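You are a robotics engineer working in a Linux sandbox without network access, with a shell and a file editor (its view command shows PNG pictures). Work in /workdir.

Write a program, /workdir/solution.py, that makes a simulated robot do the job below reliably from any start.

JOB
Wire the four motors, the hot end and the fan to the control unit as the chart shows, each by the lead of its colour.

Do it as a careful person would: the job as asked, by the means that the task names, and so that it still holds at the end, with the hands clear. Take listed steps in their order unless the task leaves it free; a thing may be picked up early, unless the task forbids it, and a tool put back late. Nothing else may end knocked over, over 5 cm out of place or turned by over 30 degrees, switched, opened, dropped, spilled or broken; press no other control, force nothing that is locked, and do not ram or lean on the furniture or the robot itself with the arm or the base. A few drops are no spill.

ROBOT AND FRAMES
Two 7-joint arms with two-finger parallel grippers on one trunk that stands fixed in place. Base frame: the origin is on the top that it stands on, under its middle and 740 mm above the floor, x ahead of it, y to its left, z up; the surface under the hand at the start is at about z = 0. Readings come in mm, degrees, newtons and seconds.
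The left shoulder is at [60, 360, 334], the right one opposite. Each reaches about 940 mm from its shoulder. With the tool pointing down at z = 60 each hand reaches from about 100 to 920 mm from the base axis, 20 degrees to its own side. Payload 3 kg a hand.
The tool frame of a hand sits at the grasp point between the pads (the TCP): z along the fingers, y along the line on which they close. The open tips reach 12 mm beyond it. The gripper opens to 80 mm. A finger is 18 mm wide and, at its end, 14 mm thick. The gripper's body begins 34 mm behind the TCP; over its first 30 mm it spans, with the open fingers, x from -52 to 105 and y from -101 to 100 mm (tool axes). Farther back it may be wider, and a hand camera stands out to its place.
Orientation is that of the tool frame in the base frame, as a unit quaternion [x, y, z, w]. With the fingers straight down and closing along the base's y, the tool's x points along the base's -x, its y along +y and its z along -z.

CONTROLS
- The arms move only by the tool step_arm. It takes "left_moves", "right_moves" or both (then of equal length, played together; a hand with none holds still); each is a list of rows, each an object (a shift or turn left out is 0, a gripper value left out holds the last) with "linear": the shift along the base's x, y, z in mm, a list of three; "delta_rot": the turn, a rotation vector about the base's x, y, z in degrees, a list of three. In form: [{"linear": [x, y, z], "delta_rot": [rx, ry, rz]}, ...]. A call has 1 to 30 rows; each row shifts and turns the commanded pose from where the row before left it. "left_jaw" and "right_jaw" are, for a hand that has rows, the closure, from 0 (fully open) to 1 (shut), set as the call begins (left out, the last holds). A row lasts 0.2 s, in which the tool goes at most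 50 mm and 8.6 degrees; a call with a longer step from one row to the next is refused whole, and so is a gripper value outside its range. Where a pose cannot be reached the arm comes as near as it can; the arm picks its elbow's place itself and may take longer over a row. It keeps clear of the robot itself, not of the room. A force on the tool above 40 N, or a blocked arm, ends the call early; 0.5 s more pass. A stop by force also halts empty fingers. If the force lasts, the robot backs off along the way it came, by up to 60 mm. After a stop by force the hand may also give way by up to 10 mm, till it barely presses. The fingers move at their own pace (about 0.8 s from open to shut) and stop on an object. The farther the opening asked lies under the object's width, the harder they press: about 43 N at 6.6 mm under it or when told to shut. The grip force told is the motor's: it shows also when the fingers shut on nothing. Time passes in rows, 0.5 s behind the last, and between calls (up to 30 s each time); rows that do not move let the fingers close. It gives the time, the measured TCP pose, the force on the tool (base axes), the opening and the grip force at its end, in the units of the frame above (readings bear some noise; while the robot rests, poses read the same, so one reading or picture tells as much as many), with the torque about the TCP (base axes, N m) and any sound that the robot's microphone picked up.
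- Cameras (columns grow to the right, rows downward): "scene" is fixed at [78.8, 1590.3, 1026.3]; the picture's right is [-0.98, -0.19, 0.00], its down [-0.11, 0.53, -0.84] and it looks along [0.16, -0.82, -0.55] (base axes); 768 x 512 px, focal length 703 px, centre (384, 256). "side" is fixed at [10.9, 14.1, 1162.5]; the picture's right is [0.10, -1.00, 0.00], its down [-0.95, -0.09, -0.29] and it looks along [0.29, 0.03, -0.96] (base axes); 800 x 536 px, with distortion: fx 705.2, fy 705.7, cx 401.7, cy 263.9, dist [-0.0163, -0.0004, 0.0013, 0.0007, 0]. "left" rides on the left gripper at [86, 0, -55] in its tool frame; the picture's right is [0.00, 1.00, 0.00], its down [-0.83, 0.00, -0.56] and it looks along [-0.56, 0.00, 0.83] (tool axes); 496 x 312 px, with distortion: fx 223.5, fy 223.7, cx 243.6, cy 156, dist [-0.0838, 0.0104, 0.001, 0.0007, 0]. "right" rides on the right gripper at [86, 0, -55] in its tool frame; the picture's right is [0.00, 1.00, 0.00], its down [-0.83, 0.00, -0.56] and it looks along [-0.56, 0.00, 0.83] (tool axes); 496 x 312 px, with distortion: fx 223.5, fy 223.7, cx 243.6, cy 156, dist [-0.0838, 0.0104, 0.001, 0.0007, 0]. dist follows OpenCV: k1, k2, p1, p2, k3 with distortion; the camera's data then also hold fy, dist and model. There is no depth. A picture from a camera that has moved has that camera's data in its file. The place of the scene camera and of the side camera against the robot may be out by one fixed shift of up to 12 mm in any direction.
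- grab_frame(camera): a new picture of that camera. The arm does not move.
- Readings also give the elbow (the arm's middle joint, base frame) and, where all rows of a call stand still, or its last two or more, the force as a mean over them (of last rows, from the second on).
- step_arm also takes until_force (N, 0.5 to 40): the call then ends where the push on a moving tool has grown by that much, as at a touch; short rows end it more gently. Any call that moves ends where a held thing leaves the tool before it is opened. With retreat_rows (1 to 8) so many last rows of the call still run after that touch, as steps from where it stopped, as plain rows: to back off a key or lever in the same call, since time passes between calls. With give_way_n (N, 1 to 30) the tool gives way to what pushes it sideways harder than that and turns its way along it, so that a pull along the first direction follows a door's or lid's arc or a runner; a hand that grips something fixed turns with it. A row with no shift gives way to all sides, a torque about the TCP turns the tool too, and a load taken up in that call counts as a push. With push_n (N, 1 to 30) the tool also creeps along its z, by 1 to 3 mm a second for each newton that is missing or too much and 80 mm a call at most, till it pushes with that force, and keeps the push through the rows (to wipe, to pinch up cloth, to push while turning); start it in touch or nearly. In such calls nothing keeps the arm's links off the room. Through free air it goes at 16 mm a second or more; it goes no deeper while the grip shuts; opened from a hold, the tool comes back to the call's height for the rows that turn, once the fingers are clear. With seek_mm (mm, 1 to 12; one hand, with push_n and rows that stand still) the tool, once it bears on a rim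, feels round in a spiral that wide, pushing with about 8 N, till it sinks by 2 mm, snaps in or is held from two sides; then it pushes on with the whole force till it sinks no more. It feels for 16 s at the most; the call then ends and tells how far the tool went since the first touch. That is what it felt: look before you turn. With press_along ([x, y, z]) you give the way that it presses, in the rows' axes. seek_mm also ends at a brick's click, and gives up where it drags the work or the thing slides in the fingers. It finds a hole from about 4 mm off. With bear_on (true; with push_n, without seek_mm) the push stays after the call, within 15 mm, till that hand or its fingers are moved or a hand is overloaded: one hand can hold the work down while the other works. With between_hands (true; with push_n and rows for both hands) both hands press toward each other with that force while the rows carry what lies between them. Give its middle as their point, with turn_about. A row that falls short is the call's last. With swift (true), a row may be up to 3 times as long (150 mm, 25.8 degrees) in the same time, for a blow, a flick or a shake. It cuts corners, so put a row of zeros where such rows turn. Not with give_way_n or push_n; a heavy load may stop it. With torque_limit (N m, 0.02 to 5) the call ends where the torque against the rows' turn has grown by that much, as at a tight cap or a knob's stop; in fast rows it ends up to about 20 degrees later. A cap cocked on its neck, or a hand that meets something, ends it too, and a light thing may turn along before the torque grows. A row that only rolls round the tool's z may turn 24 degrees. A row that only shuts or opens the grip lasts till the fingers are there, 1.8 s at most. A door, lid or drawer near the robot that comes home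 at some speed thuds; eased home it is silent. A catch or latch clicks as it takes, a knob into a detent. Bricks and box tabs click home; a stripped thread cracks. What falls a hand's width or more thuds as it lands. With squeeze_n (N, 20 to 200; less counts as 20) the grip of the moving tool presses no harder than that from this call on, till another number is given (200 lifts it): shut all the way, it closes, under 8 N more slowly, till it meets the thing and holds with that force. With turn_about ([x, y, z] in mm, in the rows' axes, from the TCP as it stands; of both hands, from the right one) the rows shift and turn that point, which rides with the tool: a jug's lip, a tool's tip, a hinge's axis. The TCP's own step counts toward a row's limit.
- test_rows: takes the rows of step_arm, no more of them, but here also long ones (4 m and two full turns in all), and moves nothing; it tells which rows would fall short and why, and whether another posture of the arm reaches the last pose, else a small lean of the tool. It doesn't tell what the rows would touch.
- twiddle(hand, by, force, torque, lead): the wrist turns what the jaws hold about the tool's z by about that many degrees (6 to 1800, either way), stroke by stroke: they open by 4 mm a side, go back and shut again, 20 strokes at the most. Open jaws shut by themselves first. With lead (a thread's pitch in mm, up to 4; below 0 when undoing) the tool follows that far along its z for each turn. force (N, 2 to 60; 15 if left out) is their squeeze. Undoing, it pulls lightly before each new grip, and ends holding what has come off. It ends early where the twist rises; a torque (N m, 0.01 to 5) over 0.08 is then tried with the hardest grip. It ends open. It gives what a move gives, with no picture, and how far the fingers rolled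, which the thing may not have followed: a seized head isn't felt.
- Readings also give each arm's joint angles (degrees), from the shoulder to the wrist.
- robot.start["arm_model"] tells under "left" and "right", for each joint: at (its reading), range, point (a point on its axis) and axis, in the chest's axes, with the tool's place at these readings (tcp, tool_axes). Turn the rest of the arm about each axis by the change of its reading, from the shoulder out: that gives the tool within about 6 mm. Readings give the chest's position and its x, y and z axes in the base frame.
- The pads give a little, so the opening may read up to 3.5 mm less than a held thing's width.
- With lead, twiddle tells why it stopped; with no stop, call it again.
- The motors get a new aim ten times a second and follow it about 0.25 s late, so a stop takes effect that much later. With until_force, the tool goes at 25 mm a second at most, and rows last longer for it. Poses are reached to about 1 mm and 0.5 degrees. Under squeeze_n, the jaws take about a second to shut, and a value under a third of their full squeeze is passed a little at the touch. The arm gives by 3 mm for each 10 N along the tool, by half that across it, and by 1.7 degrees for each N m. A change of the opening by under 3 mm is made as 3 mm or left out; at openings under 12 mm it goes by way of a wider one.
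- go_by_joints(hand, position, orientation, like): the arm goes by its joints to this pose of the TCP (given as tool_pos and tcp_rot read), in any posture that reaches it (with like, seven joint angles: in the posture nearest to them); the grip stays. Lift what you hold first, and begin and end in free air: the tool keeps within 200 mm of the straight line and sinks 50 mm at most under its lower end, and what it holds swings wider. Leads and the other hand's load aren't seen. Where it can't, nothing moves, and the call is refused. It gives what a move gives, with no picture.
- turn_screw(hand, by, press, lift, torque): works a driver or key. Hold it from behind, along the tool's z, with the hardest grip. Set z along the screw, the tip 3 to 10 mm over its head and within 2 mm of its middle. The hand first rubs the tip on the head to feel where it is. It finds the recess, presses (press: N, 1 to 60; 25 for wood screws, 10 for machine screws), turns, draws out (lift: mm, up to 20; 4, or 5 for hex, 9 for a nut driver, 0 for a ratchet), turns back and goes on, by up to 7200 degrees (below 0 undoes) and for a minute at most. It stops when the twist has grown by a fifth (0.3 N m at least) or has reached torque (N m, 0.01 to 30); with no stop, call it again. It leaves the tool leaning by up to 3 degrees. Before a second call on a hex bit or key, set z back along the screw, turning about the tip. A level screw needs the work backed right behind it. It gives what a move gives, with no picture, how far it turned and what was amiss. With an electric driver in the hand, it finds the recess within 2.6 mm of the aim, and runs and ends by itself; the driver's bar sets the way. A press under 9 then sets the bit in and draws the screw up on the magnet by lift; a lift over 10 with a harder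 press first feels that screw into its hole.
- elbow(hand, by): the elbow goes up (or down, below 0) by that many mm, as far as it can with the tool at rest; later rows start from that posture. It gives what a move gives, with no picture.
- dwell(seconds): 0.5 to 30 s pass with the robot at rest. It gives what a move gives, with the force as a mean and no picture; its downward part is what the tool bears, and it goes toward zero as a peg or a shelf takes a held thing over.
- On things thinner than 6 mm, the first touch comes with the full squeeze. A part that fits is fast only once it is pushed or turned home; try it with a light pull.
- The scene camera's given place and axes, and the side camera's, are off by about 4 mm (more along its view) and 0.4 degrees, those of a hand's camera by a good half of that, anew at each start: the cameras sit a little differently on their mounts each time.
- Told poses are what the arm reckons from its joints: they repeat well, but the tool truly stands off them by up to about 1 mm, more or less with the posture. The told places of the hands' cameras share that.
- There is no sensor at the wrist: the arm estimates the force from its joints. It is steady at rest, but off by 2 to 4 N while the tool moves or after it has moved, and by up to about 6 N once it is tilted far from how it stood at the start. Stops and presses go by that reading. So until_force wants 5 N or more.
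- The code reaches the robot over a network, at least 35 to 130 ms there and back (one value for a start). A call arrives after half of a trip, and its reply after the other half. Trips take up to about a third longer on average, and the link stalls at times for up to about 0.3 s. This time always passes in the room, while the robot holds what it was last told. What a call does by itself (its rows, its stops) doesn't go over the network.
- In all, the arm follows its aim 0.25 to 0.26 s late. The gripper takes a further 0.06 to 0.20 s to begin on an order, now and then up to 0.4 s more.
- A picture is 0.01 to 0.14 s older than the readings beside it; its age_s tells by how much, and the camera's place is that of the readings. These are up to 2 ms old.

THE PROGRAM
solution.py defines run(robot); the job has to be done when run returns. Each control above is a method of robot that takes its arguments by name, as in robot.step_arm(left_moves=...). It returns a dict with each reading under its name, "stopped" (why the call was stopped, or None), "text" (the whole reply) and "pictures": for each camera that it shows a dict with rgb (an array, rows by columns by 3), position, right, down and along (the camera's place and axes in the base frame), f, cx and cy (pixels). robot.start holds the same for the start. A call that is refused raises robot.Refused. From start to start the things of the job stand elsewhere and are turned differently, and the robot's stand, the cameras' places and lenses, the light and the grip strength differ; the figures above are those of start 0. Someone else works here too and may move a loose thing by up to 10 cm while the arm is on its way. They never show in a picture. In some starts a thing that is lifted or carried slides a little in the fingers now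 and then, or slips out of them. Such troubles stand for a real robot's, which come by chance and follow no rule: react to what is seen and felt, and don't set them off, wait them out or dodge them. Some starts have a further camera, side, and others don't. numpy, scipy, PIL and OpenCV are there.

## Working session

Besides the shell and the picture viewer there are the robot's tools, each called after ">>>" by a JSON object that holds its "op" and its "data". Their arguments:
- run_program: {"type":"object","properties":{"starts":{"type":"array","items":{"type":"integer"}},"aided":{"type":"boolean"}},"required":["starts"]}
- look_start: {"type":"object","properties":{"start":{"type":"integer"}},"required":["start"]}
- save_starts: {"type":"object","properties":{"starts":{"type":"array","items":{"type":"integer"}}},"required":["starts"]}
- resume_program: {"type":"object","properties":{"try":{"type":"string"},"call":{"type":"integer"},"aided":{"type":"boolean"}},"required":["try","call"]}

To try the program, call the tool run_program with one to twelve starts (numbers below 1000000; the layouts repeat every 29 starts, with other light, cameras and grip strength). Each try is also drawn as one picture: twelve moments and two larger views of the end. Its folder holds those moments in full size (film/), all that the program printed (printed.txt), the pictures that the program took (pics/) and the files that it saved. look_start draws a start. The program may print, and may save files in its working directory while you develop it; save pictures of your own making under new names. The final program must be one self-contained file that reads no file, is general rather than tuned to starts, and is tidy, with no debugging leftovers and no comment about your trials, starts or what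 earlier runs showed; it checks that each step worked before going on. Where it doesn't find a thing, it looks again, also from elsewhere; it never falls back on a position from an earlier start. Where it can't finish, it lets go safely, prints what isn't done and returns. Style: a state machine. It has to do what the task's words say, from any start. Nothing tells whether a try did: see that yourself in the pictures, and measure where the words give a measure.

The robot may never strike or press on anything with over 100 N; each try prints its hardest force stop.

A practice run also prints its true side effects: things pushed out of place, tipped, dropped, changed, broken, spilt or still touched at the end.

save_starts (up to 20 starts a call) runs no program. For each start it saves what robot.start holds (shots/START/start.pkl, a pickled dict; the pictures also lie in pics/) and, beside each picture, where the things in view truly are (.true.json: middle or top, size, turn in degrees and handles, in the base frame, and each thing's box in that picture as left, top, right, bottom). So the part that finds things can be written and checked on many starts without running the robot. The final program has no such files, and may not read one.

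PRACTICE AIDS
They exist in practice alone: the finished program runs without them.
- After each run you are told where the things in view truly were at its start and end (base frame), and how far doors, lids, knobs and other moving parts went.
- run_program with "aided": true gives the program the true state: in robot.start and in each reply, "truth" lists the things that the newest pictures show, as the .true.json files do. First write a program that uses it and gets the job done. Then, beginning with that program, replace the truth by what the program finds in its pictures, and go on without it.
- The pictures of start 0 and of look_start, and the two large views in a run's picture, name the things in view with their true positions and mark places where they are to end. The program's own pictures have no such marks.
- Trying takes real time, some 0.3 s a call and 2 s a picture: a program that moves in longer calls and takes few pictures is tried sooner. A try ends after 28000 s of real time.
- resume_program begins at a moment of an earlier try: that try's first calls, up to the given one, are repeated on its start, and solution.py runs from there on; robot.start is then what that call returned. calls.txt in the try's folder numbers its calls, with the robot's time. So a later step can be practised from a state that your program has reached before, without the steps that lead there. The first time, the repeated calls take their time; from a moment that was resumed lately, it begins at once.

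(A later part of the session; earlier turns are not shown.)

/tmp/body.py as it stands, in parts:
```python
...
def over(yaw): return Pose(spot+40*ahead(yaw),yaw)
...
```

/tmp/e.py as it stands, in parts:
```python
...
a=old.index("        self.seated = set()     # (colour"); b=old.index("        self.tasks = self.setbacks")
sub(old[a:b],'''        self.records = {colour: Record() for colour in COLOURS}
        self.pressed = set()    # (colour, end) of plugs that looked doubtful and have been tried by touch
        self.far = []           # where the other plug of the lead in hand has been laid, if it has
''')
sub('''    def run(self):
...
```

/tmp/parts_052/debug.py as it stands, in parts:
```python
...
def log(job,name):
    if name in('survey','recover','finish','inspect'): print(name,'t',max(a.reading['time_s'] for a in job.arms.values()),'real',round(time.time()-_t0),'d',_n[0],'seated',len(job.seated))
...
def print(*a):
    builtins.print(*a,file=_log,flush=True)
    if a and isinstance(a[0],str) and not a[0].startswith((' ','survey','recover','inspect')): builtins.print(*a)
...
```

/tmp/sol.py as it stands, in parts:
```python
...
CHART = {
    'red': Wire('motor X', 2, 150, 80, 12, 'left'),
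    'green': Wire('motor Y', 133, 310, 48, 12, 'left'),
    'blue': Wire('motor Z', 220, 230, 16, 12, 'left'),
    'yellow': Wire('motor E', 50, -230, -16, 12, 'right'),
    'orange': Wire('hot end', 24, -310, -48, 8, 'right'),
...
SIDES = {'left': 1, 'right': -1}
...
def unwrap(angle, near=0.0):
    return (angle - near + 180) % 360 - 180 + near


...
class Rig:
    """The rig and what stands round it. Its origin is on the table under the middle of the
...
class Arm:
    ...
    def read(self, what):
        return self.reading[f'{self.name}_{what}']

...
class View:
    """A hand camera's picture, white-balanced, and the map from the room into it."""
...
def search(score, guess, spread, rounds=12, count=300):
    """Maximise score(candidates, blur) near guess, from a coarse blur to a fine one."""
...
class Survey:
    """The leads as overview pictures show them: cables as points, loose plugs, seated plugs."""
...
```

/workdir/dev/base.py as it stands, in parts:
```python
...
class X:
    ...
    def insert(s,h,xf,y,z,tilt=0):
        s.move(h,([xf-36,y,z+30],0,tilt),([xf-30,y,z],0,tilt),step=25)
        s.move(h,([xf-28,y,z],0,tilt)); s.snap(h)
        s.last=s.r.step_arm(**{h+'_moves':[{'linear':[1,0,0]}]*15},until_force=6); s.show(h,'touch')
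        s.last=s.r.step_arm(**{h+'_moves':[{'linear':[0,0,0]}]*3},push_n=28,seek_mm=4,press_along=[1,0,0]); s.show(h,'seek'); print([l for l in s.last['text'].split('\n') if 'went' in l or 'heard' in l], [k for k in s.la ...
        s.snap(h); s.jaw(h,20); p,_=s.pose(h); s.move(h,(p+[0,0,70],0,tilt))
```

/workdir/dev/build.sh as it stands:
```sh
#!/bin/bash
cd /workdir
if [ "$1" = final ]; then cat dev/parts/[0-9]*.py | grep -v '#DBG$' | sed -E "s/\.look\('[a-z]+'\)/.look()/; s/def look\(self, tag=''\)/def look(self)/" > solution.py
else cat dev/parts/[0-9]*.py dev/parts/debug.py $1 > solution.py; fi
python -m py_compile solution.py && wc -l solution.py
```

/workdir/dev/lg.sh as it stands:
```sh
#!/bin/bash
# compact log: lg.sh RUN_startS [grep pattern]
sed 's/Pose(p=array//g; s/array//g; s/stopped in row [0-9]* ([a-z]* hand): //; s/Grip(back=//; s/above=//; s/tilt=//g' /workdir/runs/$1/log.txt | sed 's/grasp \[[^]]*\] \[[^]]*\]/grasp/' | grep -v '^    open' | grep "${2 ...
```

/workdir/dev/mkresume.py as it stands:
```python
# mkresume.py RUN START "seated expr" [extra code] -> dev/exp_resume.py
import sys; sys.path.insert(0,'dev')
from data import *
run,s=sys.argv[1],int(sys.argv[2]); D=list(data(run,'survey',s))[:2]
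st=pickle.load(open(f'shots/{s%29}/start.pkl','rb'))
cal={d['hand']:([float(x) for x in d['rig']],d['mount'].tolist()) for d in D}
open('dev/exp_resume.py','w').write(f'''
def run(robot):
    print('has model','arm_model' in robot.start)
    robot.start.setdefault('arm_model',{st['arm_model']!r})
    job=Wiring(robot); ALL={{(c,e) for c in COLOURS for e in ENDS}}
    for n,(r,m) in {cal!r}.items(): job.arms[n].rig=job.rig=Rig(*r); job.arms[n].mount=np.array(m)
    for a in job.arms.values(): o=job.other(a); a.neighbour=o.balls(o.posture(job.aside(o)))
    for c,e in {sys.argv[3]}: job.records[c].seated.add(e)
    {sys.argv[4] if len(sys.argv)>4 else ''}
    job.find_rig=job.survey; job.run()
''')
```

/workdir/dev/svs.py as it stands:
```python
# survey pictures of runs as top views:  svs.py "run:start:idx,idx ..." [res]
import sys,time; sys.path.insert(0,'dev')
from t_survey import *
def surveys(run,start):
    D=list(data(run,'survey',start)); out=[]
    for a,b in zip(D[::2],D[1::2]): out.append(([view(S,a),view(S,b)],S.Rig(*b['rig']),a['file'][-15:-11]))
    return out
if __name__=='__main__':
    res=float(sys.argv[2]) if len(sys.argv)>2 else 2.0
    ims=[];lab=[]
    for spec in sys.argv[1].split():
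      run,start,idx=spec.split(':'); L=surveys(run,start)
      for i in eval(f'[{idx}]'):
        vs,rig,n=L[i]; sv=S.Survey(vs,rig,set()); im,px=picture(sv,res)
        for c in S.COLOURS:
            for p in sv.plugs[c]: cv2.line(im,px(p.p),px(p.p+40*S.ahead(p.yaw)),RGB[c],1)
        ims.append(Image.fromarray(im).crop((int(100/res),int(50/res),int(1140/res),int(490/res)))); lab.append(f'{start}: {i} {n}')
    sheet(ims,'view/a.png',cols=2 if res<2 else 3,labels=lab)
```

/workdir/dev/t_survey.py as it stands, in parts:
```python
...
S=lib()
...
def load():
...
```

View /workdir/view/a.png

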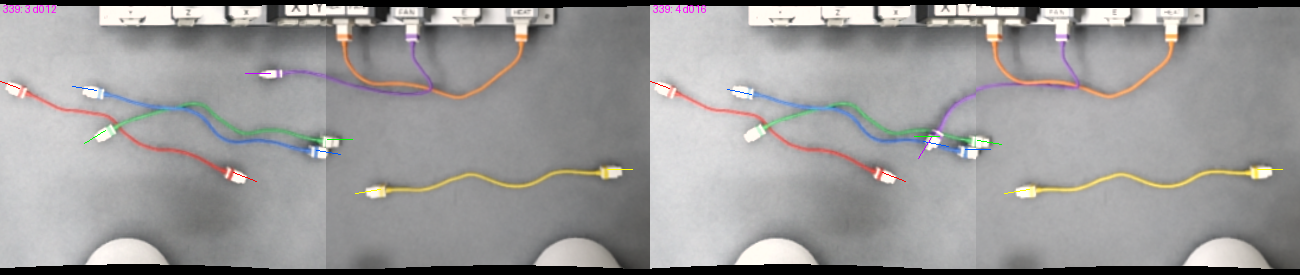

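```bash
cd /workdir; spec="061:339:1"; for s in 152 182 214 244 277; do i=$(grep '^survey\|^  plan' runs/041_start$s/log.txt | awk '/^survey/{n++} /purple unit/{print n-1; exit}'); spec="$spec 041:$s:$i"; done; python dev/svs.py "$spec" 2.0
```

```text
(no output)
```

View /workdir/view/a.png

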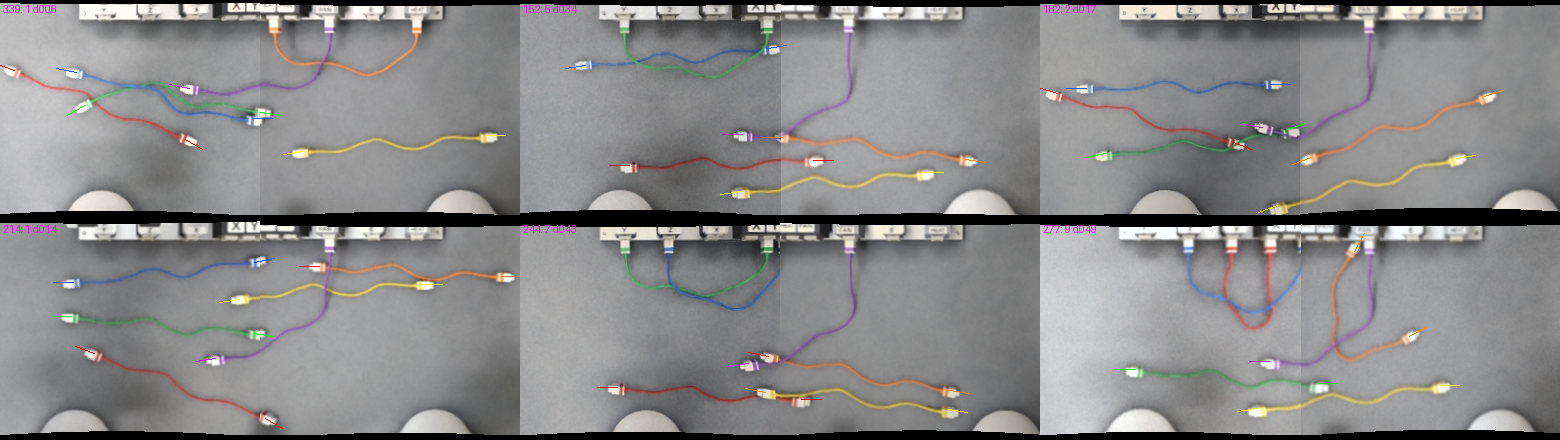

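```bash
cd /workdir; python dev/mkresume.py 041 121 "{('blue','device'),('blue','unit')}" "job.MOST_TASKS=2"; dev/build.sh dev/exp_resume.py
```

```text
1503 solution.py
```

>>> {"op": "resume_program", "data": {"try": "041_start121", "call": 103, "aided": true}}

```text
start 121: the program ran to its end; ended at 255 s after 47 calls; force stops 0; side effects: none; picture: runs/066_start121/film.png
truly, at the start (base frame, mm): red lead middle [217.0, 79.0, 3.0]; red plug middle [189.0, -102.0, 6.0], turned 171.0 degrees; red plug middle [245.0, 260.0, 6.0], turned -9.0 degrees; green lead middle [420.0, 169.0, 3.0]; green plug middle [432.0, -14.0, 6.0], turned -176.0 degrees; green plug middle [407.0, 351.0, 6.0], turned 4.0 degrees; blue lead middle [347.0, 218.0, 3.0]; blue plug middle [336.0, 36.0, 6.0], turned 176.0 degrees; blue plug middle [359.0, 401.0, 6.0], turned -4.0 degrees; yellow lead middle [326.0, -388.0, 3.0]; yellow plug middle [376.0, -564.0, 6.0], turned -164.0 degrees; yellow plug middle [275.0, -212.0, 6.0], turned 16.0 degrees; orange lead middle [297.0, -204.0, 3.0]; orange plug middle [309.0, -388.0, 6.0], turned -171.0 degrees; orange plug middle [253.0, -26.0, 6.0], turned 9.0 degrees; purple lead middle [456.0, -268.0, 3.0]
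truly, at the end (base frame, mm): red lead middle [217.0, 79.0, 3.0]; red plug middle [189.0, -102.0, 6.0], turned 171.0 degrees; red plug middle [245.0, 260.0, 6.0], turned -9.0 degrees; green lead middle [364.0, 126.0, 12.0]; green plug middle [280.0, -32.0, 9.0], turned 136.0 degrees; green plug middle [454.0, 250.0, 36.0], turned -90.0 degrees; blue lead middle [373.0, 65.0, 17.0]; blue plug middle [454.0, 170.0, 37.0], turned -89.0 degrees; blue plug middle [454.0, -44.0, 36.0], turned -90.0 degrees; yellow lead middle [326.0, -388.0, 3.0]; yellow plug middle [376.0, -564.0, 6.0], turned -164.0 degrees; yellow plug middle [275.0, -212.0, 6.0], turned 16.0 degrees; orange lead middle [294.0, -203.0, 3.0]; orange plug middle [309.0, -387.0, 6.0], turned -166.0 degrees; orange plug middle [252.0, -25.0, 6.0], turned 9.0 degrees; purple lead middle [314.0, -388.0, 5.0]
has model True
Setback: the jaws stopped at 9.9 mm, so the green plug does not lie flat in them
finish t 247.2 real 373 d 12 seated 3
Not done: red lead at the motor X, red lead at the control unit, green lead at the control unit, yellow lead at the motor E, yellow lead at the control unit, orange lead at the hot end, orange lead at the control unit, purple lead at the fan, purple lead at the control unit
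```

```bash
cd /workdir; python dev/mkresume.py 024 23 "{(c,e) for c in ('red','purple','orange') for e in ENDS}" "job.MOST_TASKS=2"; dev/build.sh dev/exp_resume.py
```

```text
1503 solution.py
```

>>> {"op": "resume_program", "data": {"try": "024_start23", "call": 190, "aided": true}}

```text
start 23: the program ran to its end; ended at 452 s after 49 calls; force stops 0; side effects: none; picture: runs/067_start23/film.png
truly, at the start (base frame, mm): red lead middle [341.0, 72.0, 3.0]; red plug middle [401.0, -101.0, 6.0], turned -161.0 degrees; red plug middle [281.0, 245.0, 6.0], turned 19.0 degrees; green lead middle [243.0, 197.0, 3.0]; green plug middle [207.0, 16.0, 6.0], turned 163.0 degrees; green plug middle [313.0, 367.0, 6.0], turned -17.0 degrees; blue lead middle [452.0, 175.0, 3.0]; blue plug middle [428.0, -6.0, 6.0], turned 173.0 degrees; blue plug middle [475.0, 357.0, 6.0], turned -7.0 degrees; yellow lead middle [292.0, -188.0, 4.0]; yellow plug middle [248.0, -365.0, 6.0], turned 167.0 degrees; yellow plug middle [333.0, -10.0, 6.0], turned -12.0 degrees; orange lead middle [293.0, -224.0, 3.0]; orange plug middle [321.0, -405.0, 6.0], turned -171.0 degrees; orange plug middle [263.0, -44.0, 6.0], turned 9.0 degrees; purple lead middle [356.0, -290.0, 3.0]
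truly, at the end (base frame, mm): red lead middle [366.0, 21.0, 46.0]; red plug middle [454.0, 20.0, 37.0], turned -89.0 degrees; red plug middle [454.0, 90.0, 36.0], turned -89.0 degrees; green lead middle [243.0, 197.0, 3.0]; green plug middle [207.0, 16.0, 6.0], turned 163.0 degrees; green plug middle [313.0, 367.0, 6.0], turned -17.0 degrees; blue lead middle [341.0, 25.0, 3.0]; blue plug middle [455.0, -116.0, 6.0], turned -149.0 degrees; blue plug middle [235.0, 171.0, 6.0], turned 21.0 degrees; yellow lead middle [321.0, -215.0, 8.0]; yellow plug middle [255.0, -57.0, 6.0], turned 11.0 degrees; yellow plug middle [454.0, -290.0, 36.0], turned -90.0 degrees; orange lead middle [388.0, -238.0, 21.0]; orange plug middle [454.0, -108.0, 36.0], turned -88.0 degrees; orange plug middle [454.0, -370.0, 36.0], turned -90.0 degrees; purple lead middle [358.0, -169.0, 17.0]
has model True
finish t 445.6 real 808 d 11 seated 7
Not done: green lead at the motor Y, green lead at the control unit, blue lead at the motor Z, blue lead at the control unit, yellow lead at the control unit
```

```bash
cd /workdir; for r in 066_start121 067_start23; do dev/lg.sh $r 'plan\|Setback\|aside\|unplugged\|grasp\|pinch\|pulled' 150 | sed -E 's/\) [0-9], 1.*opening=[0-9]*\)/)/; s/F \[.*\] w/w/' | tail -9; done
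```

```text
  plan left green device 60 (([406., 352.]), 90.0) [322.7 -20.2   5.5]
    grasp [406.6 349.1  16.7] 93.6 -0.6 w 15.0  
  plan left green unit -455 (([277., -31.]), -140.0) None
    grasp [279.3 -30.5  22.8] -135.6 3.6 w 9.9  
Setback: the jaws stopped at 9.9 mm, so the green plug does not lie flat in them
  plan left green unplug -740 (([454., 250.]), 0.0342513039187655) [209.5  43.7   5.5]
  plan right yellow device 218 (([314.,  44.]), 120.0) [224.1 -74.    5.5]
    grasp [317.9  42.5  16.8] 119.5 1.1 w 15.1  
  plan left yellow pull -835 (([169., -85.]), 140.0) None
    pinch [ 2.  -2.8  0. ] to [261. -60.  16.] -240 [170.6 -87.6  15.5] -220.5 -0.1 w 26.1  
    pinched [170.6 -87.6  15.5] -220.5 -0.1 w 15.1  
    pulled False [261.  -59.8  44.9] -239.8 -0.3 w 15.1  
  plan right yellow unit -1000 (([253., -55.]), 110.0) None
```

```bash
cd /workdir; cat > dev/t_trap.py <<'E'
# first wirings: was the lead under wired ones, and how did its other plug land
import sys,re; sys.path.insert(0,'dev')
from t_survey import *
import glob
from scipy.spatial import cKDTree
rows=[]
for run in sorted(sum((glob.glob(f'runs/{r}_start*') for r in sys.argv[1].split()),[])):
    try: L=open(run+'/log.txt').read().split('\n')
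    except FileNotFoundError: continue
    d=None; seen=[]
    for i,l in enumerate(L):
        m=re.match(r'survey t \S+ real \d+ d (\d+)',l)
        if m: d=int(m.group(1))
        m=re.match(r'  plan (\w+) (\w+) device \S+ \(array\(\[\s*(\S+),\s*(\S+)\]\), (\S+)\)',l)
        if not m or m.group(2) in seen: continue
        col=m.group(2); rest=L[i+1:]
        j=next((k for k,x in enumerate(rest) if x.startswith('  plan')),None)
        if j is None or not re.search(f'{col} (unit|pull|unplug)',rest[j]) or any(x.startswith('Setback') for x in rest[:j]): continue
        m2=re.search(r'\(\[\s*(\S+),\s*(\S+)\]\), (\S+)\)',rest[j])
        w=next((re.search(r' w (\S+)',x).group(1) for x in rest[j:j+8] if x.strip().startswith(('grasp','pinched'))),'-')
        A=[pickle.load(open(f'{run}/d{k:03d}_survey.pkl','rb')) for k in (d,d+1)]
        vs=[S.View(a['pic'],Rotation.from_quat(a['state'][a['hand']+'_tcp_rot']).as_matrix()@a['mount']) for a in A]
        rig=S.Rig(*A[1]['rig']); sv=S.Survey(vs,rig,{(c,e) for c in seen for e in S.ENDS})
        p=np.array([float(m.group(3)),float(m.group(4))]); cab=sv.cables[col][:,:2]; over=[]
        for c in seen:
            if len(sv.cables[c]):
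                near=cab[cKDTree(sv.cables[c][:,:2]).query(cab)[0]<10]
                if len(near): r=np.linalg.norm(near-p,axis=1); over.append((c[0],round(r.min()),round(r.max())))
        seen.append(col); side=S.SIDES[S.CHART[col].hand]
        rows.append((run[5:],col,over,round(-side*S.unwrap(float(m2.group(3)),-side*120)),w))
print('free',sorted(r[3] for r in rows if not r[2]),[r for r in rows if not r[2] and (r[3]>115 or r[4]=='-' or float(r[4])<14)])
for r in rows:
    if r[2]: print(*r)
E
python dev/t_trap.py "020 023 024 041"; python dev/svs.py "066:121:0,1" 2.0
```

```text
free [40, 70, 70, 70, 70, 70, 70, 80, 80, 80, 80, 80, 80, 80, 80, 80, 80, 80, 80, 80, 80, 80, 80, 80, 80, 80, 80, 80, 80, 80, 80, 80, 80, 80, 80, 82, 90, 90, 90, 90, 90, 90, 90, 90, 90, 90, 90, 90, 90, 90, 90, 90, 90, 90, 90, 90, 90, 90, 90, 90, 90, 90, 100, 100, 100, 100, 100, 100, 104, 110, 110, 110, 110, 110, 110, 110, 120, 120, 130] [('020_start0', 'purple', [], 40, '-'), ('020_start9', 'orange', [], 120, '15.1'), ('024_start10', 'purple', [], 82, '2.7'), ('024_start31', 'yellow', [], 104, '2.9'), ('041_start35', 'green', [], 120, '15.2'), ('041_start35', 'orange', [], 130, '15.2')]
020_start0 red [('b', 283, 310), ('g', 218, 249)] 90 14.9
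020_start27 purple [('b', 241, 258)] 80 14.9
023_start121 green [('b', 170, 195)] 100 14.7
023_start31 orange [('p', 146, 164)] 70 15.1
023_start31 yellow [('p', 350, 366), ('o', 205, 249)] 70 15.1
023_start61 purple [('o', 264, 354)] 90 15.2
023_start91 green [('b', 215, 248)] 80 15.0
023_start91 orange [('g', 238, 248), ('r', 238, 244)] 70 15.0
024_start10 green [('r', 85, 115)] 90 15.2
024_start10 blue [('r', 34, 116)] 70 15.2
024_start121 green [('b', 171, 196)] 143 2.7
024_start23 orange [('r', 143, 185), ('p', 143, 194)] 70 15.1
024_start23 yellow [('r', 17, 62), ('p', 185, 285), ('o', 31, 356)] 140 10.3
024_start23 blue [('r', 177, 239), ('o', 354, 362)] 80 15.1
024_start31 blue [('g', 135, 170)] 70 15.1
041_start121 green [('b', 169, 195)] 120 10.2
041_start121 purple [('o', 280, 304)] 110 15.0
041_start152 blue [('g', 86, 347)] 80 15.1
041_start182 red [('p', 636, 647), ('o', 636, 647)] 80 15.1
041_start214 orange [('p', 322, 340)] 90 15.2
041_start214 yellow [('p', 113, 220), ('o', 113, 331)] 80 15.2
041_start214 blue [('g', 65, 343)] 70 14.8
041_start244 blue [('g', 130, 366)] 70 14.8
041_start244 purple [('g', 315, 336)] 100 15.2
041_start244 yellow [('o', 9, 88)] 110 15.2
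041_start277 blue [('r', 66, 195)] 90 15.1
041_start277 purple [('r', 158, 166)] 90 15.1
041_start277 orange [('p', 180, 203), ('y', 146, 178)] 90 15.1
041_start307 green [('p', 345, 351), ('r', 100, 202)] 150 15.2
041_start307 blue [('r', 250, 334), ('g', 93, 314)] 90 15.2
041_start339 purple [('o', 106, 365)] 170 10.4
041_start35 purple [('y', 126, 214)] 90 15.2
041_start35 blue [('r', 118, 253), ('g', 167, 188)] 80 15.2
041_start370 orange [('p', 85, 95)] 140 15.2
041_start370 green [('b', 245, 268), ('o', 323, 352), ('r', 313, 329)] 90 15.2
```

View /workdir/view/a.png

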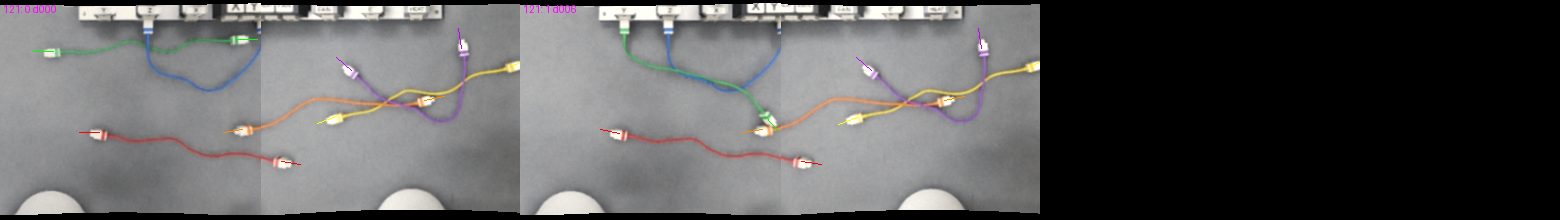

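```bash
cd /workdir; cat dev/parts/40_plan.py
```

```text
# --------------------------------------------------------------------------- planning

# A grip: how far behind and above the plug's middle the tool is, how far it is tilted, and the
# jaws' opening on the way down.
Grip = namedtuple('Grip', 'back above tilt opening', defaults=(26,))
# A task, of one of these kinds:
#   'wire'    carry the plug along path and plug it in at end; a lead that is not yet begun is
#             laid out on the way, with its other plug at landing
#   'unplug'  the same with a plug that has to be drawn out of a socket first
#   'pull'    pinch the lead at the place given as plug and put it down at the end of path
#   'sweep'   push the cable along path
#   'press'   press the plug at end home
Task = namedtuple('Task', 'kind arm colour end path plug grip landing', defaults=(None,) * 5)

LEAD_SPAN = 335                 # the plugs of a lead can lie this far apart with some slack
HANG_Z = 450                    # with one plug this high, the other hangs clear of everything
SWEEP_Z = 14.0                  # the tool's height with the finger tips just off the table
STAND_OFF = 24                  # how far before its seat a plug is lined up
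MOST_TILT = 21                  # tilted farther, the hand's camera would come near the table


def cheapest(option):
    """The key to sort options by; each begins with its cost."""
    return option[0]


def least_tilt(colour, end):
    """The hot end and the fan stand so high that the hand has to lean back from them."""
    return 12.0 if end == 'device' and CHART[colour].tongue < 12 else 0.0


def approach(arm, plug, grip):
    """The poses on the way down to a plug: two to look from, one just above it, the grasp."""
    yaw = unwrap(plug.yaw, arm.easy_yaw(plug.p))
    tilt = min(grip.tilt + np.clip(plug.pitch, -6, 12), MOST_TILT)
    grasp = Pose(plug.p - grip.back * ahead(yaw) + grip.above * UP, yaw, tilt)
    return [arm.outward(grasp.shifted(110 * UP), 45), arm.outward(grasp.shifted(38 * UP), 18),
            grasp.shifted(22 * UP), grasp]


def in_hand(colour, grip):
    """A plug's pose in the hand's upright frame when it is held with this grip."""
    return Plug(colour, turn(0, -grip.tilt) @ [grip.back, 0, -grip.above], 0.0, 1.0, -grip.tilt)


def docking(arm, held, end):
    """The poses that bring a held plug over its socket, before it and home."""
    rig = arm.rig
    tilt = np.clip(-held.pitch, least_tilt(held.colour, end), MOST_TILT)
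    tongue = held.p + turn(0, held.pitch) @ [TONGUE, 0, 0]
    home = Pose(rig.seat(held.colour, end) + TONGUE * ahead(rig.yaw) - turn(rig.yaw, tilt) @ tongue, rig.yaw, tilt)
    before = home.shifted(-STAND_OFF * ahead(rig.yaw))
    return [before.shifted(55 * UP), before, home]


class Record:
    """What has been done to a lead so far."""

    def __init__(self):
        self.seated = set()     # the ends at which it is plugged in
        self.tried = []         # the places of attempts since it last got a plug home
        self.moves = 0          # how often it has been swept or pulled since then
        self.landings = []      # the places to which it has been laid out
        self.on_edge = False    # has a plug been felt to stand on its edge since the last of these?

    def forget_attempts(self):
        self.tried, self.moves = [], 0


class Planner:
    """Chooses the next task from a survey. Every move is tried on the arm's model first."""

    def __init__(self, survey, arms, records):
        self.survey, self.rig, self.arms, self.records = survey, survey.rig, arms, records

    def open_ends(self, colour):
        return [end for end in ENDS if end not in self.records[colour].seated]

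    def anchors(self, colour):
        """The seats in which this lead is plugged in."""
        return [self.rig.seat(colour, end) for end in self.records[colour].seated]

    def next_task(self):
        options = [option for colour in COLOURS for option in self.options(colour)]
        options = [(cost + 250 * len({other.colour for _, other in options if self.buries(task, other)}), task)
                   for cost, task in options]
        print('  options', [(round(c), t.colour, t.arm.name[0], t.end if t.kind == 'wire' else t.kind) for c, t in sorted(options, key=lambda o: o[0])])  #DBG
        for c, t in sorted(options, key=lambda o: o[0])[:1]: print('  plan', t.arm.name, t.colour, t.end if t.kind == 'wire' else t.kind, round(c), t.plug and (t.plug.p[:2].round(), t.plug.yaw), t.grip, t.landing)  #DBG
        return min(options, key=cheapest)[1] if options else None

    def options(self, colour):
        """What can be done for a lead, as (cost, task). A lead that is begun comes first, unless
        it has been laid out in vain again and again. Then come those near the rig that have to be
        moved, before any wiring lies over them, and then the others, the nearest to the rig first."""
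        record, ends, cable = self.records[colour], self.open_ends(colour), self.survey.cables[colour]
        if not ends or not len(cable):
            return
        plugs = sorted(self.survey.plugs[colour], key=lambda plug: self.setbacks(colour, plug.p) / 1500 - plug.match)
        plugs, begun = plugs[:len(ends)], len(ends) == 1
        depth = -self.rig.local(cable)[:, 0].mean()
        if begun:
            base = -1000 + 800 * max(len(record.landings) - 3, 0)
            relaying = self.unplug(colour)
            if relaying:
                yield base + 560 - 300 * len(record.tried), relaying
        else:
            base = 0.3 * depth + 20 * min(self.survey.breaks[colour], 2) + self.landings(colour)[0][0]
        takers = sorted(((self.crowding(plug) + self.setbacks(colour, plug.p) + 70 * (name != CHART[colour].hand), arm, plug)
                         for name, arm in self.arms.items() for plug in plugs), key=cheapest)
        plan = self.wire_second if begun else self.wire_first
        planned = ((trouble, plan(arm, plug, grip)) for trouble, arm, plug in takers for grip in self.grips(plug, ends[0]))
        trouble, wiring = next((entry for entry in planned if entry[1]), (0, None))
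        if wiring:
            yield base + trouble, wiring
            if trouble < 210:
                return
        elif not begun and depth < 150:
            base -= 700
        for cost, task in filter(None, [self.pull(colour, plugs), not begun and self.sweep(colour, plugs)]):
            yield base + cost + 200 * record.moves, task

    # ---- what is in the way

    def buries(self, task, other):
        """Would the lead that this task begins come to lie round the plug that the other needs?"""
        if task.end != 'device' or other.plug is None or other.colour == task.colour:
            return False
        wire, (x, y, _) = CHART[task.colour], self.rig.local(other.plug.p)
        width = abs(wire.device - wire.unit)
        return x > 0.25 * width - 245 and abs(y - (wire.device + wire.unit) / 2) < width / 2 + 30

    def is_trapped(self, colour):
        """Does a lead that is plugged in lie across this one?"""
        fixed = tuple(other for other in COLOURS if self.anchors(other))
        return self.survey.room(self.survey.cables[colour], colour, cables=fixed) < 10

    def is_pinned(self, plug):
        """Does another lead lie across the plug or its tongue?"""
        return self.survey.room(plug.p + lattice(np.arange(-8, 21, 4), [-3, 3], [0]) @ turn(plug.yaw).T, plug.colour) < 4

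    def setbacks(self, colour, place):
        """A cost for trying again what has been tried at this place."""
        return 110 * sum(span(place, earlier) < 25 for earlier in self.records[colour].tried)

    def finger_room(self, plug, cables=COLOURS, opening=26):
        """How far the open fingers would stay from the other leads at this plug."""
        prints = lattice([-13, -4, 5], np.outer([-1, 1], np.linspace(6, opening / 2 + 14, 4)).ravel(), [0])
        return self.survey.room(plug.p + prints @ turn(plug.yaw).T, plug.colour, cables)

    def crowding(self, plug):
        """A cost for other plugs or cables under the fingers, and for a cable across the plug."""
        return 400 * (self.finger_room(plug, cables=()) < 3) + 120 * self.is_pinned(plug) + 25 * (self.finger_room(plug) < 5)

    def grips(self, plug, end):
        """The grips to try, the last one for a plug close to the rig. A tilted hand takes a plug
        by its rear, and any hand takes it higher up where a cable lies beside it."""
        above = 11.5 if self.finger_room(plug) < 5 else 10.3
        return [Grip(9, above, 9) if least_tilt(plug.colour, end) else Grip(2, above, 0), Grip(8, above, 15)]

    def clutter(self, plug):
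        """A cost for the plugs and cables near a place where this plug would come to lie."""
        body = plug.p + lattice([-15, 0, 15], [-8, 8], [0]) @ turn(plug.yaw).T
        return (3 * max(45 - self.survey.room(body, plug.colour, cables=()), 0)
                + 1.5 * max(30 - self.survey.room(body, plug.colour), 0))

    def slack(self, colour, place):
        """How far a plug there would be inside the area where its own hand can take it, up to 30."""
        return min(span(place, self.arms[CHART[colour].hand].shoulder) - 300,
                   -110 - self.rig.local(place)[0], place[0] - 190, 30)

    # ---- tasks

    @staticmethod
    def feasible(arm, down, onward=(), margin=4.0):
        """Can the arm get to the first pose of down, go down, and go on from there?"""
        joints = arm.entry(down)
        return arm.can_glide(joints, [*down, *onward], margin) and arm.route((arm.pose, arm.joints), (down[0], joints))

    def landings(self, colour):
        """Places (cost, plug) for a lead's free plug while the other is at its device, the best
        first. A lead that has to bend on leaving the socket does not reach so far. The cable
        behind the plug should come down clear of other plugs, too."""
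        socket, side = at_height(self.rig.seat(colour, 'device'), PLUG_Z), SIDES[CHART[colour].hand]
        found = []
        for angle in range(110, 181, 3):
            yaw = self.rig.yaw - side * angle
            plug = Plug(colour, socket + np.interp(angle, [110, 160], [295, LEAD_SPAN]) * ahead(yaw), yaw, 1)
            trail = plug.p + lattice(np.arange(-120, 1, 15), [0, -side * 22], [0]) @ turn(yaw).T
            cost = (2 * (30 - self.slack(colour, plug.p)) + 0.1 * (angle - 110) + self.clutter(plug)
                    + 3 * max(30 - self.survey.room(trail, colour, cables=()), 0)
                    + sum(max(70 - span(plug.p, earlier), 0) for earlier in self.records[colour].landings))
            found.append((cost, plug))
        return sorted(found, key=cheapest)

    def wire_first(self, arm, plug, grip):
        """Peel the lead off the table until it hangs, then lay it out towards its device. The lead
        stays taut as it touches down: a slack one buckles sideways and rolls its plug on edge.
        A lead keeps such a set, so it is then laid with the hand turned about, to bend it back."""
        down, dock = approach(arm, plug, grip), docking(arm, in_hand(plug.colour, grip), 'device')
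        if not self.feasible(arm, down):
            return None
        middle = self.survey.cables[plug.colour].mean(0)
        about = -180 * SIDES[CHART[plug.colour].hand] * self.records[plug.colour].on_edge
        for _, landing in self.landings(plug.colour)[:6]:
            yaw = unwrap(landing.yaw + 180)
            lay = [Pose(at_height(landing.p + forward * ahead(yaw), z), yaw + about)
                   for forward, z in [(20, HANG_Z), (20, 400), (120, 340), (210, 268), (280, 160)]]
            top = Pose(at_height([max(middle[0], 320), middle[1]], HANG_Z), 0.7 * down[0].yaw + 0.3 * lay[0].yaw)
            path = [arm.eased(pose) for pose in [arm.outward(top, radius=430)] + lay]
            if self.feasible(arm, down, down[2::-2] + path + dock):
                return Task('wire', arm, plug.colour, 'device', path, plug, grip, landing.p)
        return None

    def winding(self, plug):
        """The plug's yaw, counted so that turning it to 0 leaves no twist in a begun lead."""
        ends = self.open_ends(plug.colour)
        return unwrap(plug.yaw, 90 * SIDES[CHART[plug.colour].hand] * (('device' in ends) - ('unit' in ends)))

    def wire_second(self, arm, plug, grip):
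        """Bring the free plug of a begun lead round to its socket."""
        end, = self.open_ends(plug.colour)
        down, dock = approach(arm, plug, grip), docking(arm, in_hand(plug.colour, grip), end)
        if abs(down[0].yaw - self.winding(plug)) > 1:
            return None
        path = [arm.outward(down[0].toward(dock[0].shifted(-50 * ahead(self.rig.yaw)), 0.6))]
        if self.feasible(arm, down, down[2::-2] + path + dock):
            return Task('wire', arm, plug.colour, end, path, plug, grip)
        return None

    def unplug(self, colour):
        """Begin a lead afresh, because its free plug cannot be had or stays on its edge."""
        arm = self.arms[CHART[colour].hand]
        end, = self.records[colour].seated
        plug = Plug(colour, arm.rig.seat(colour, end), arm.rig.yaw, 1)
        task = self.wire_first(arm, plug, Grip(8, 10.3, least_tilt(colour, 'device'), 21))
        return task and task._replace(kind='unplug')

    def resting_path(self, arm, joints, held, start, winding, far=()):
        """A way from start to a free place on the table where the lead's own hand can take the
        held plug again, with the lead stretched out from its socket or from the place in far.
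        Turning the hand by -winding points the held plug at the rig."""
        colour, own, anchors = held.colour, self.arms[CHART[held.colour].hand], self.anchors(held.colour)
        found = []
        for x, y, yaw in lattice([-70, -100, -135, -170, -205], np.arange(-360, 361, 30), np.arange(-150, 151, 30)):
            plug, heading = Plug(colour, self.rig.world([x, y, PLUG_Z]), yaw, 1), start.yaw + yaw - winding
            rest = Pose(plug.p - turn(heading, start.tilt) @ held.p, heading, start.tilt)
            slack = min(span(plug.p, own.shoulder) - 320, 25)
            if slack > 0 and all(span(rest.p, anchor) + abs(held.p[0]) < LEAD_SPAN - 10 for anchor in anchors):
                cost = 0.15 * span(rest.p, start.p) + 0.1 * abs(yaw - winding) + 30 * (x > -130) - slack
                for root in anchors or far:
                    cost += 0.5 * abs(span(plug.p, root) - LEAD_SPAN) + abs(unwrap(yaw - bearing(plug.p - root)))
                found.append((cost + self.clutter(plug) + self.setbacks(colour, plug.p), plug, rest))
        for _, plug, rest in sorted(found, key=cheapest)[:80]:
            over = rest._replace(p=at_height((rest.p + plug.p) / 2, rest.p[2] + 110))
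            path = [arm.outward(over), rest.shifted(30 * UP), rest]
            again = approach(own, plug, self.grips(plug, self.open_ends(colour)[0])[0])
            untwisted = not anchors or abs(again[0].yaw - self.winding(plug)) + abs(plug.yaw - self.winding(plug)) < 1
            if untwisted and arm.can_glide(joints, [start] + path) and own.can_glide(own.entry(again), again, margin=10):
                return path
        return None

    def holds(self, colour, plugs):
        """Where a lead could be pinched: (how far behind a free plug, the place as a plug that
        points that way, the grip). A cable is pinched only where no other one lies near it, and
        never that of a begun lead: it arches, and would catch on the pads."""
        for plug in plugs:
            if self.crowding(plug) < 100:
                yield 0, plug, Grip(0, 10.5, 0)
            for behind, place in self.survey.stations(colour, plug.p, range(35, 130, 15)):
                if not self.anchors(colour) and self.finger_room(place, opening=16) > 3:
                    yield behind, place, Grip(0, 10.5, 0, 16)

    def pull(self, colour, plugs):
        """Pinch the lead, from either side, and bring its plug to where it can be wired. Gives (cost, task)."""
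        pinches = [(150 + 0.4 * behind + 10 * (sense < 0) + 30 * (arm.name != CHART[colour].hand)
                    + self.setbacks(colour, place.p) - min(self.finger_room(place, opening=grip.opening), 15),
                    arm, sense, behind, place, grip)
                   for behind, place, grip in self.holds(colour, plugs) for arm in self.arms.values() for sense in (1, -1)]
        for cost, arm, sense, behind, place, grip in sorted(pinches, key=cheapest):
            hold = place._replace(yaw=place.yaw + 90 - 90 * sense)
            down, held = approach(arm, hold, grip), Plug(colour, np.array([sense * behind, 0, -grip.above]), 0, 1)
            path = self.feasible(arm, down) and self.resting_path(arm, arm.entry(down), held, down[0], self.winding(place))
            if path:
                return cost, Task('pull', arm, colour, None, path, hold, grip)
        return None

    def strokes(self, colour, plugs):
        """Strokes (cost, from, to) across a cable that would draw a plug to the open table.
        They keep off the leads that are plugged in."""
        fixed = [cable for other, cable in self.survey.cables.items() if self.anchors(other)]
        fixed = cKDTree(np.vstack([np.full((1, 3), 1e4), *fixed])[:, :2])
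        everything = cKDTree(np.vstack(list(self.survey.cables.values()))[:, :2])
        for point in self.survey.cables[colour][::7]:
            plug = min((plug.p for plug in plugs), key=lambda p: span(p, point), default=point)
            behind = span(point, plug)
            for sense, gap in lattice([-1, 1], [9, 12, 17, 24, 40]):
                way = sense * ahead(self.rig.yaw)
                start = at_height(point - gap * way, SWEEP_Z)
                prints = start + lattice([-9, -2, 5], [-14, -7, 0, 7, 14], [0]) @ turn(bearing(way)).T
                room = everything.query(prints[:, :2])[0].min()
                if room < 1.5 or self.survey.room(prints, None, cables=()) < 3:
                    continue
                cost = 0.3 * abs(behind - 80) + 40 * (behind < 35) - 6 * min(room, 9) + 0.2 * gap + self.setbacks(colour, start)
                for length in (35, 55, 80, 110, 140):
                    line = np.linspace(start, start + (gap + length - 10) * way, 15)
                    if fixed.query(line[:, :2])[0].min() < 28:
                        break
                    drawn = plug + np.clip(1.05 - behind / 400, 0.3, 1) * length * way
                    dragged = 15 * (self.survey.room(line, colour) < 14) + 40 * (self.survey.room(line, colour, cables=()) < 30)
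                    yield cost + dragged - 1.5 * self.slack(colour, drawn) + 0.1 * length, start, line[-1]

    def sweep(self, colour, plugs):
        """Push the cable, and with it a plug that no hand can take, with shut fingers. Gives (cost, task)."""
        strokes = [(cost + 30 * (arm.name != CHART[colour].hand), arm, start, end)
                   for cost, start, end in self.strokes(colour, plugs) for arm in self.arms.values()
                   if all(295 < span(p, arm.shoulder) < 790 for p in (start, end))]
        for _, arm, start, end in sorted(strokes, key=cheapest):
            for yaw, tilt, margin in [(0, 0, 4), (0, 13, 4), (0, MOST_TILT, 2), (-90 * arm.side, 0, 4)]:
                low = Pose(start + 0.14 * tilt * UP, self.rig.yaw + yaw, tilt)
                stop = Pose(end, low.yaw)
                down = [arm.outward(low.shifted(110 * UP), 45), low.shifted(28 * UP), low]
                if arm.fits(low, margin) and arm.fits(stop, 4) and self.feasible(arm, down, [stop, stop.shifted(25 * UP)], margin):
                    return 330, Task('sweep', arm, colour, None, down + [stop])
        return None
```

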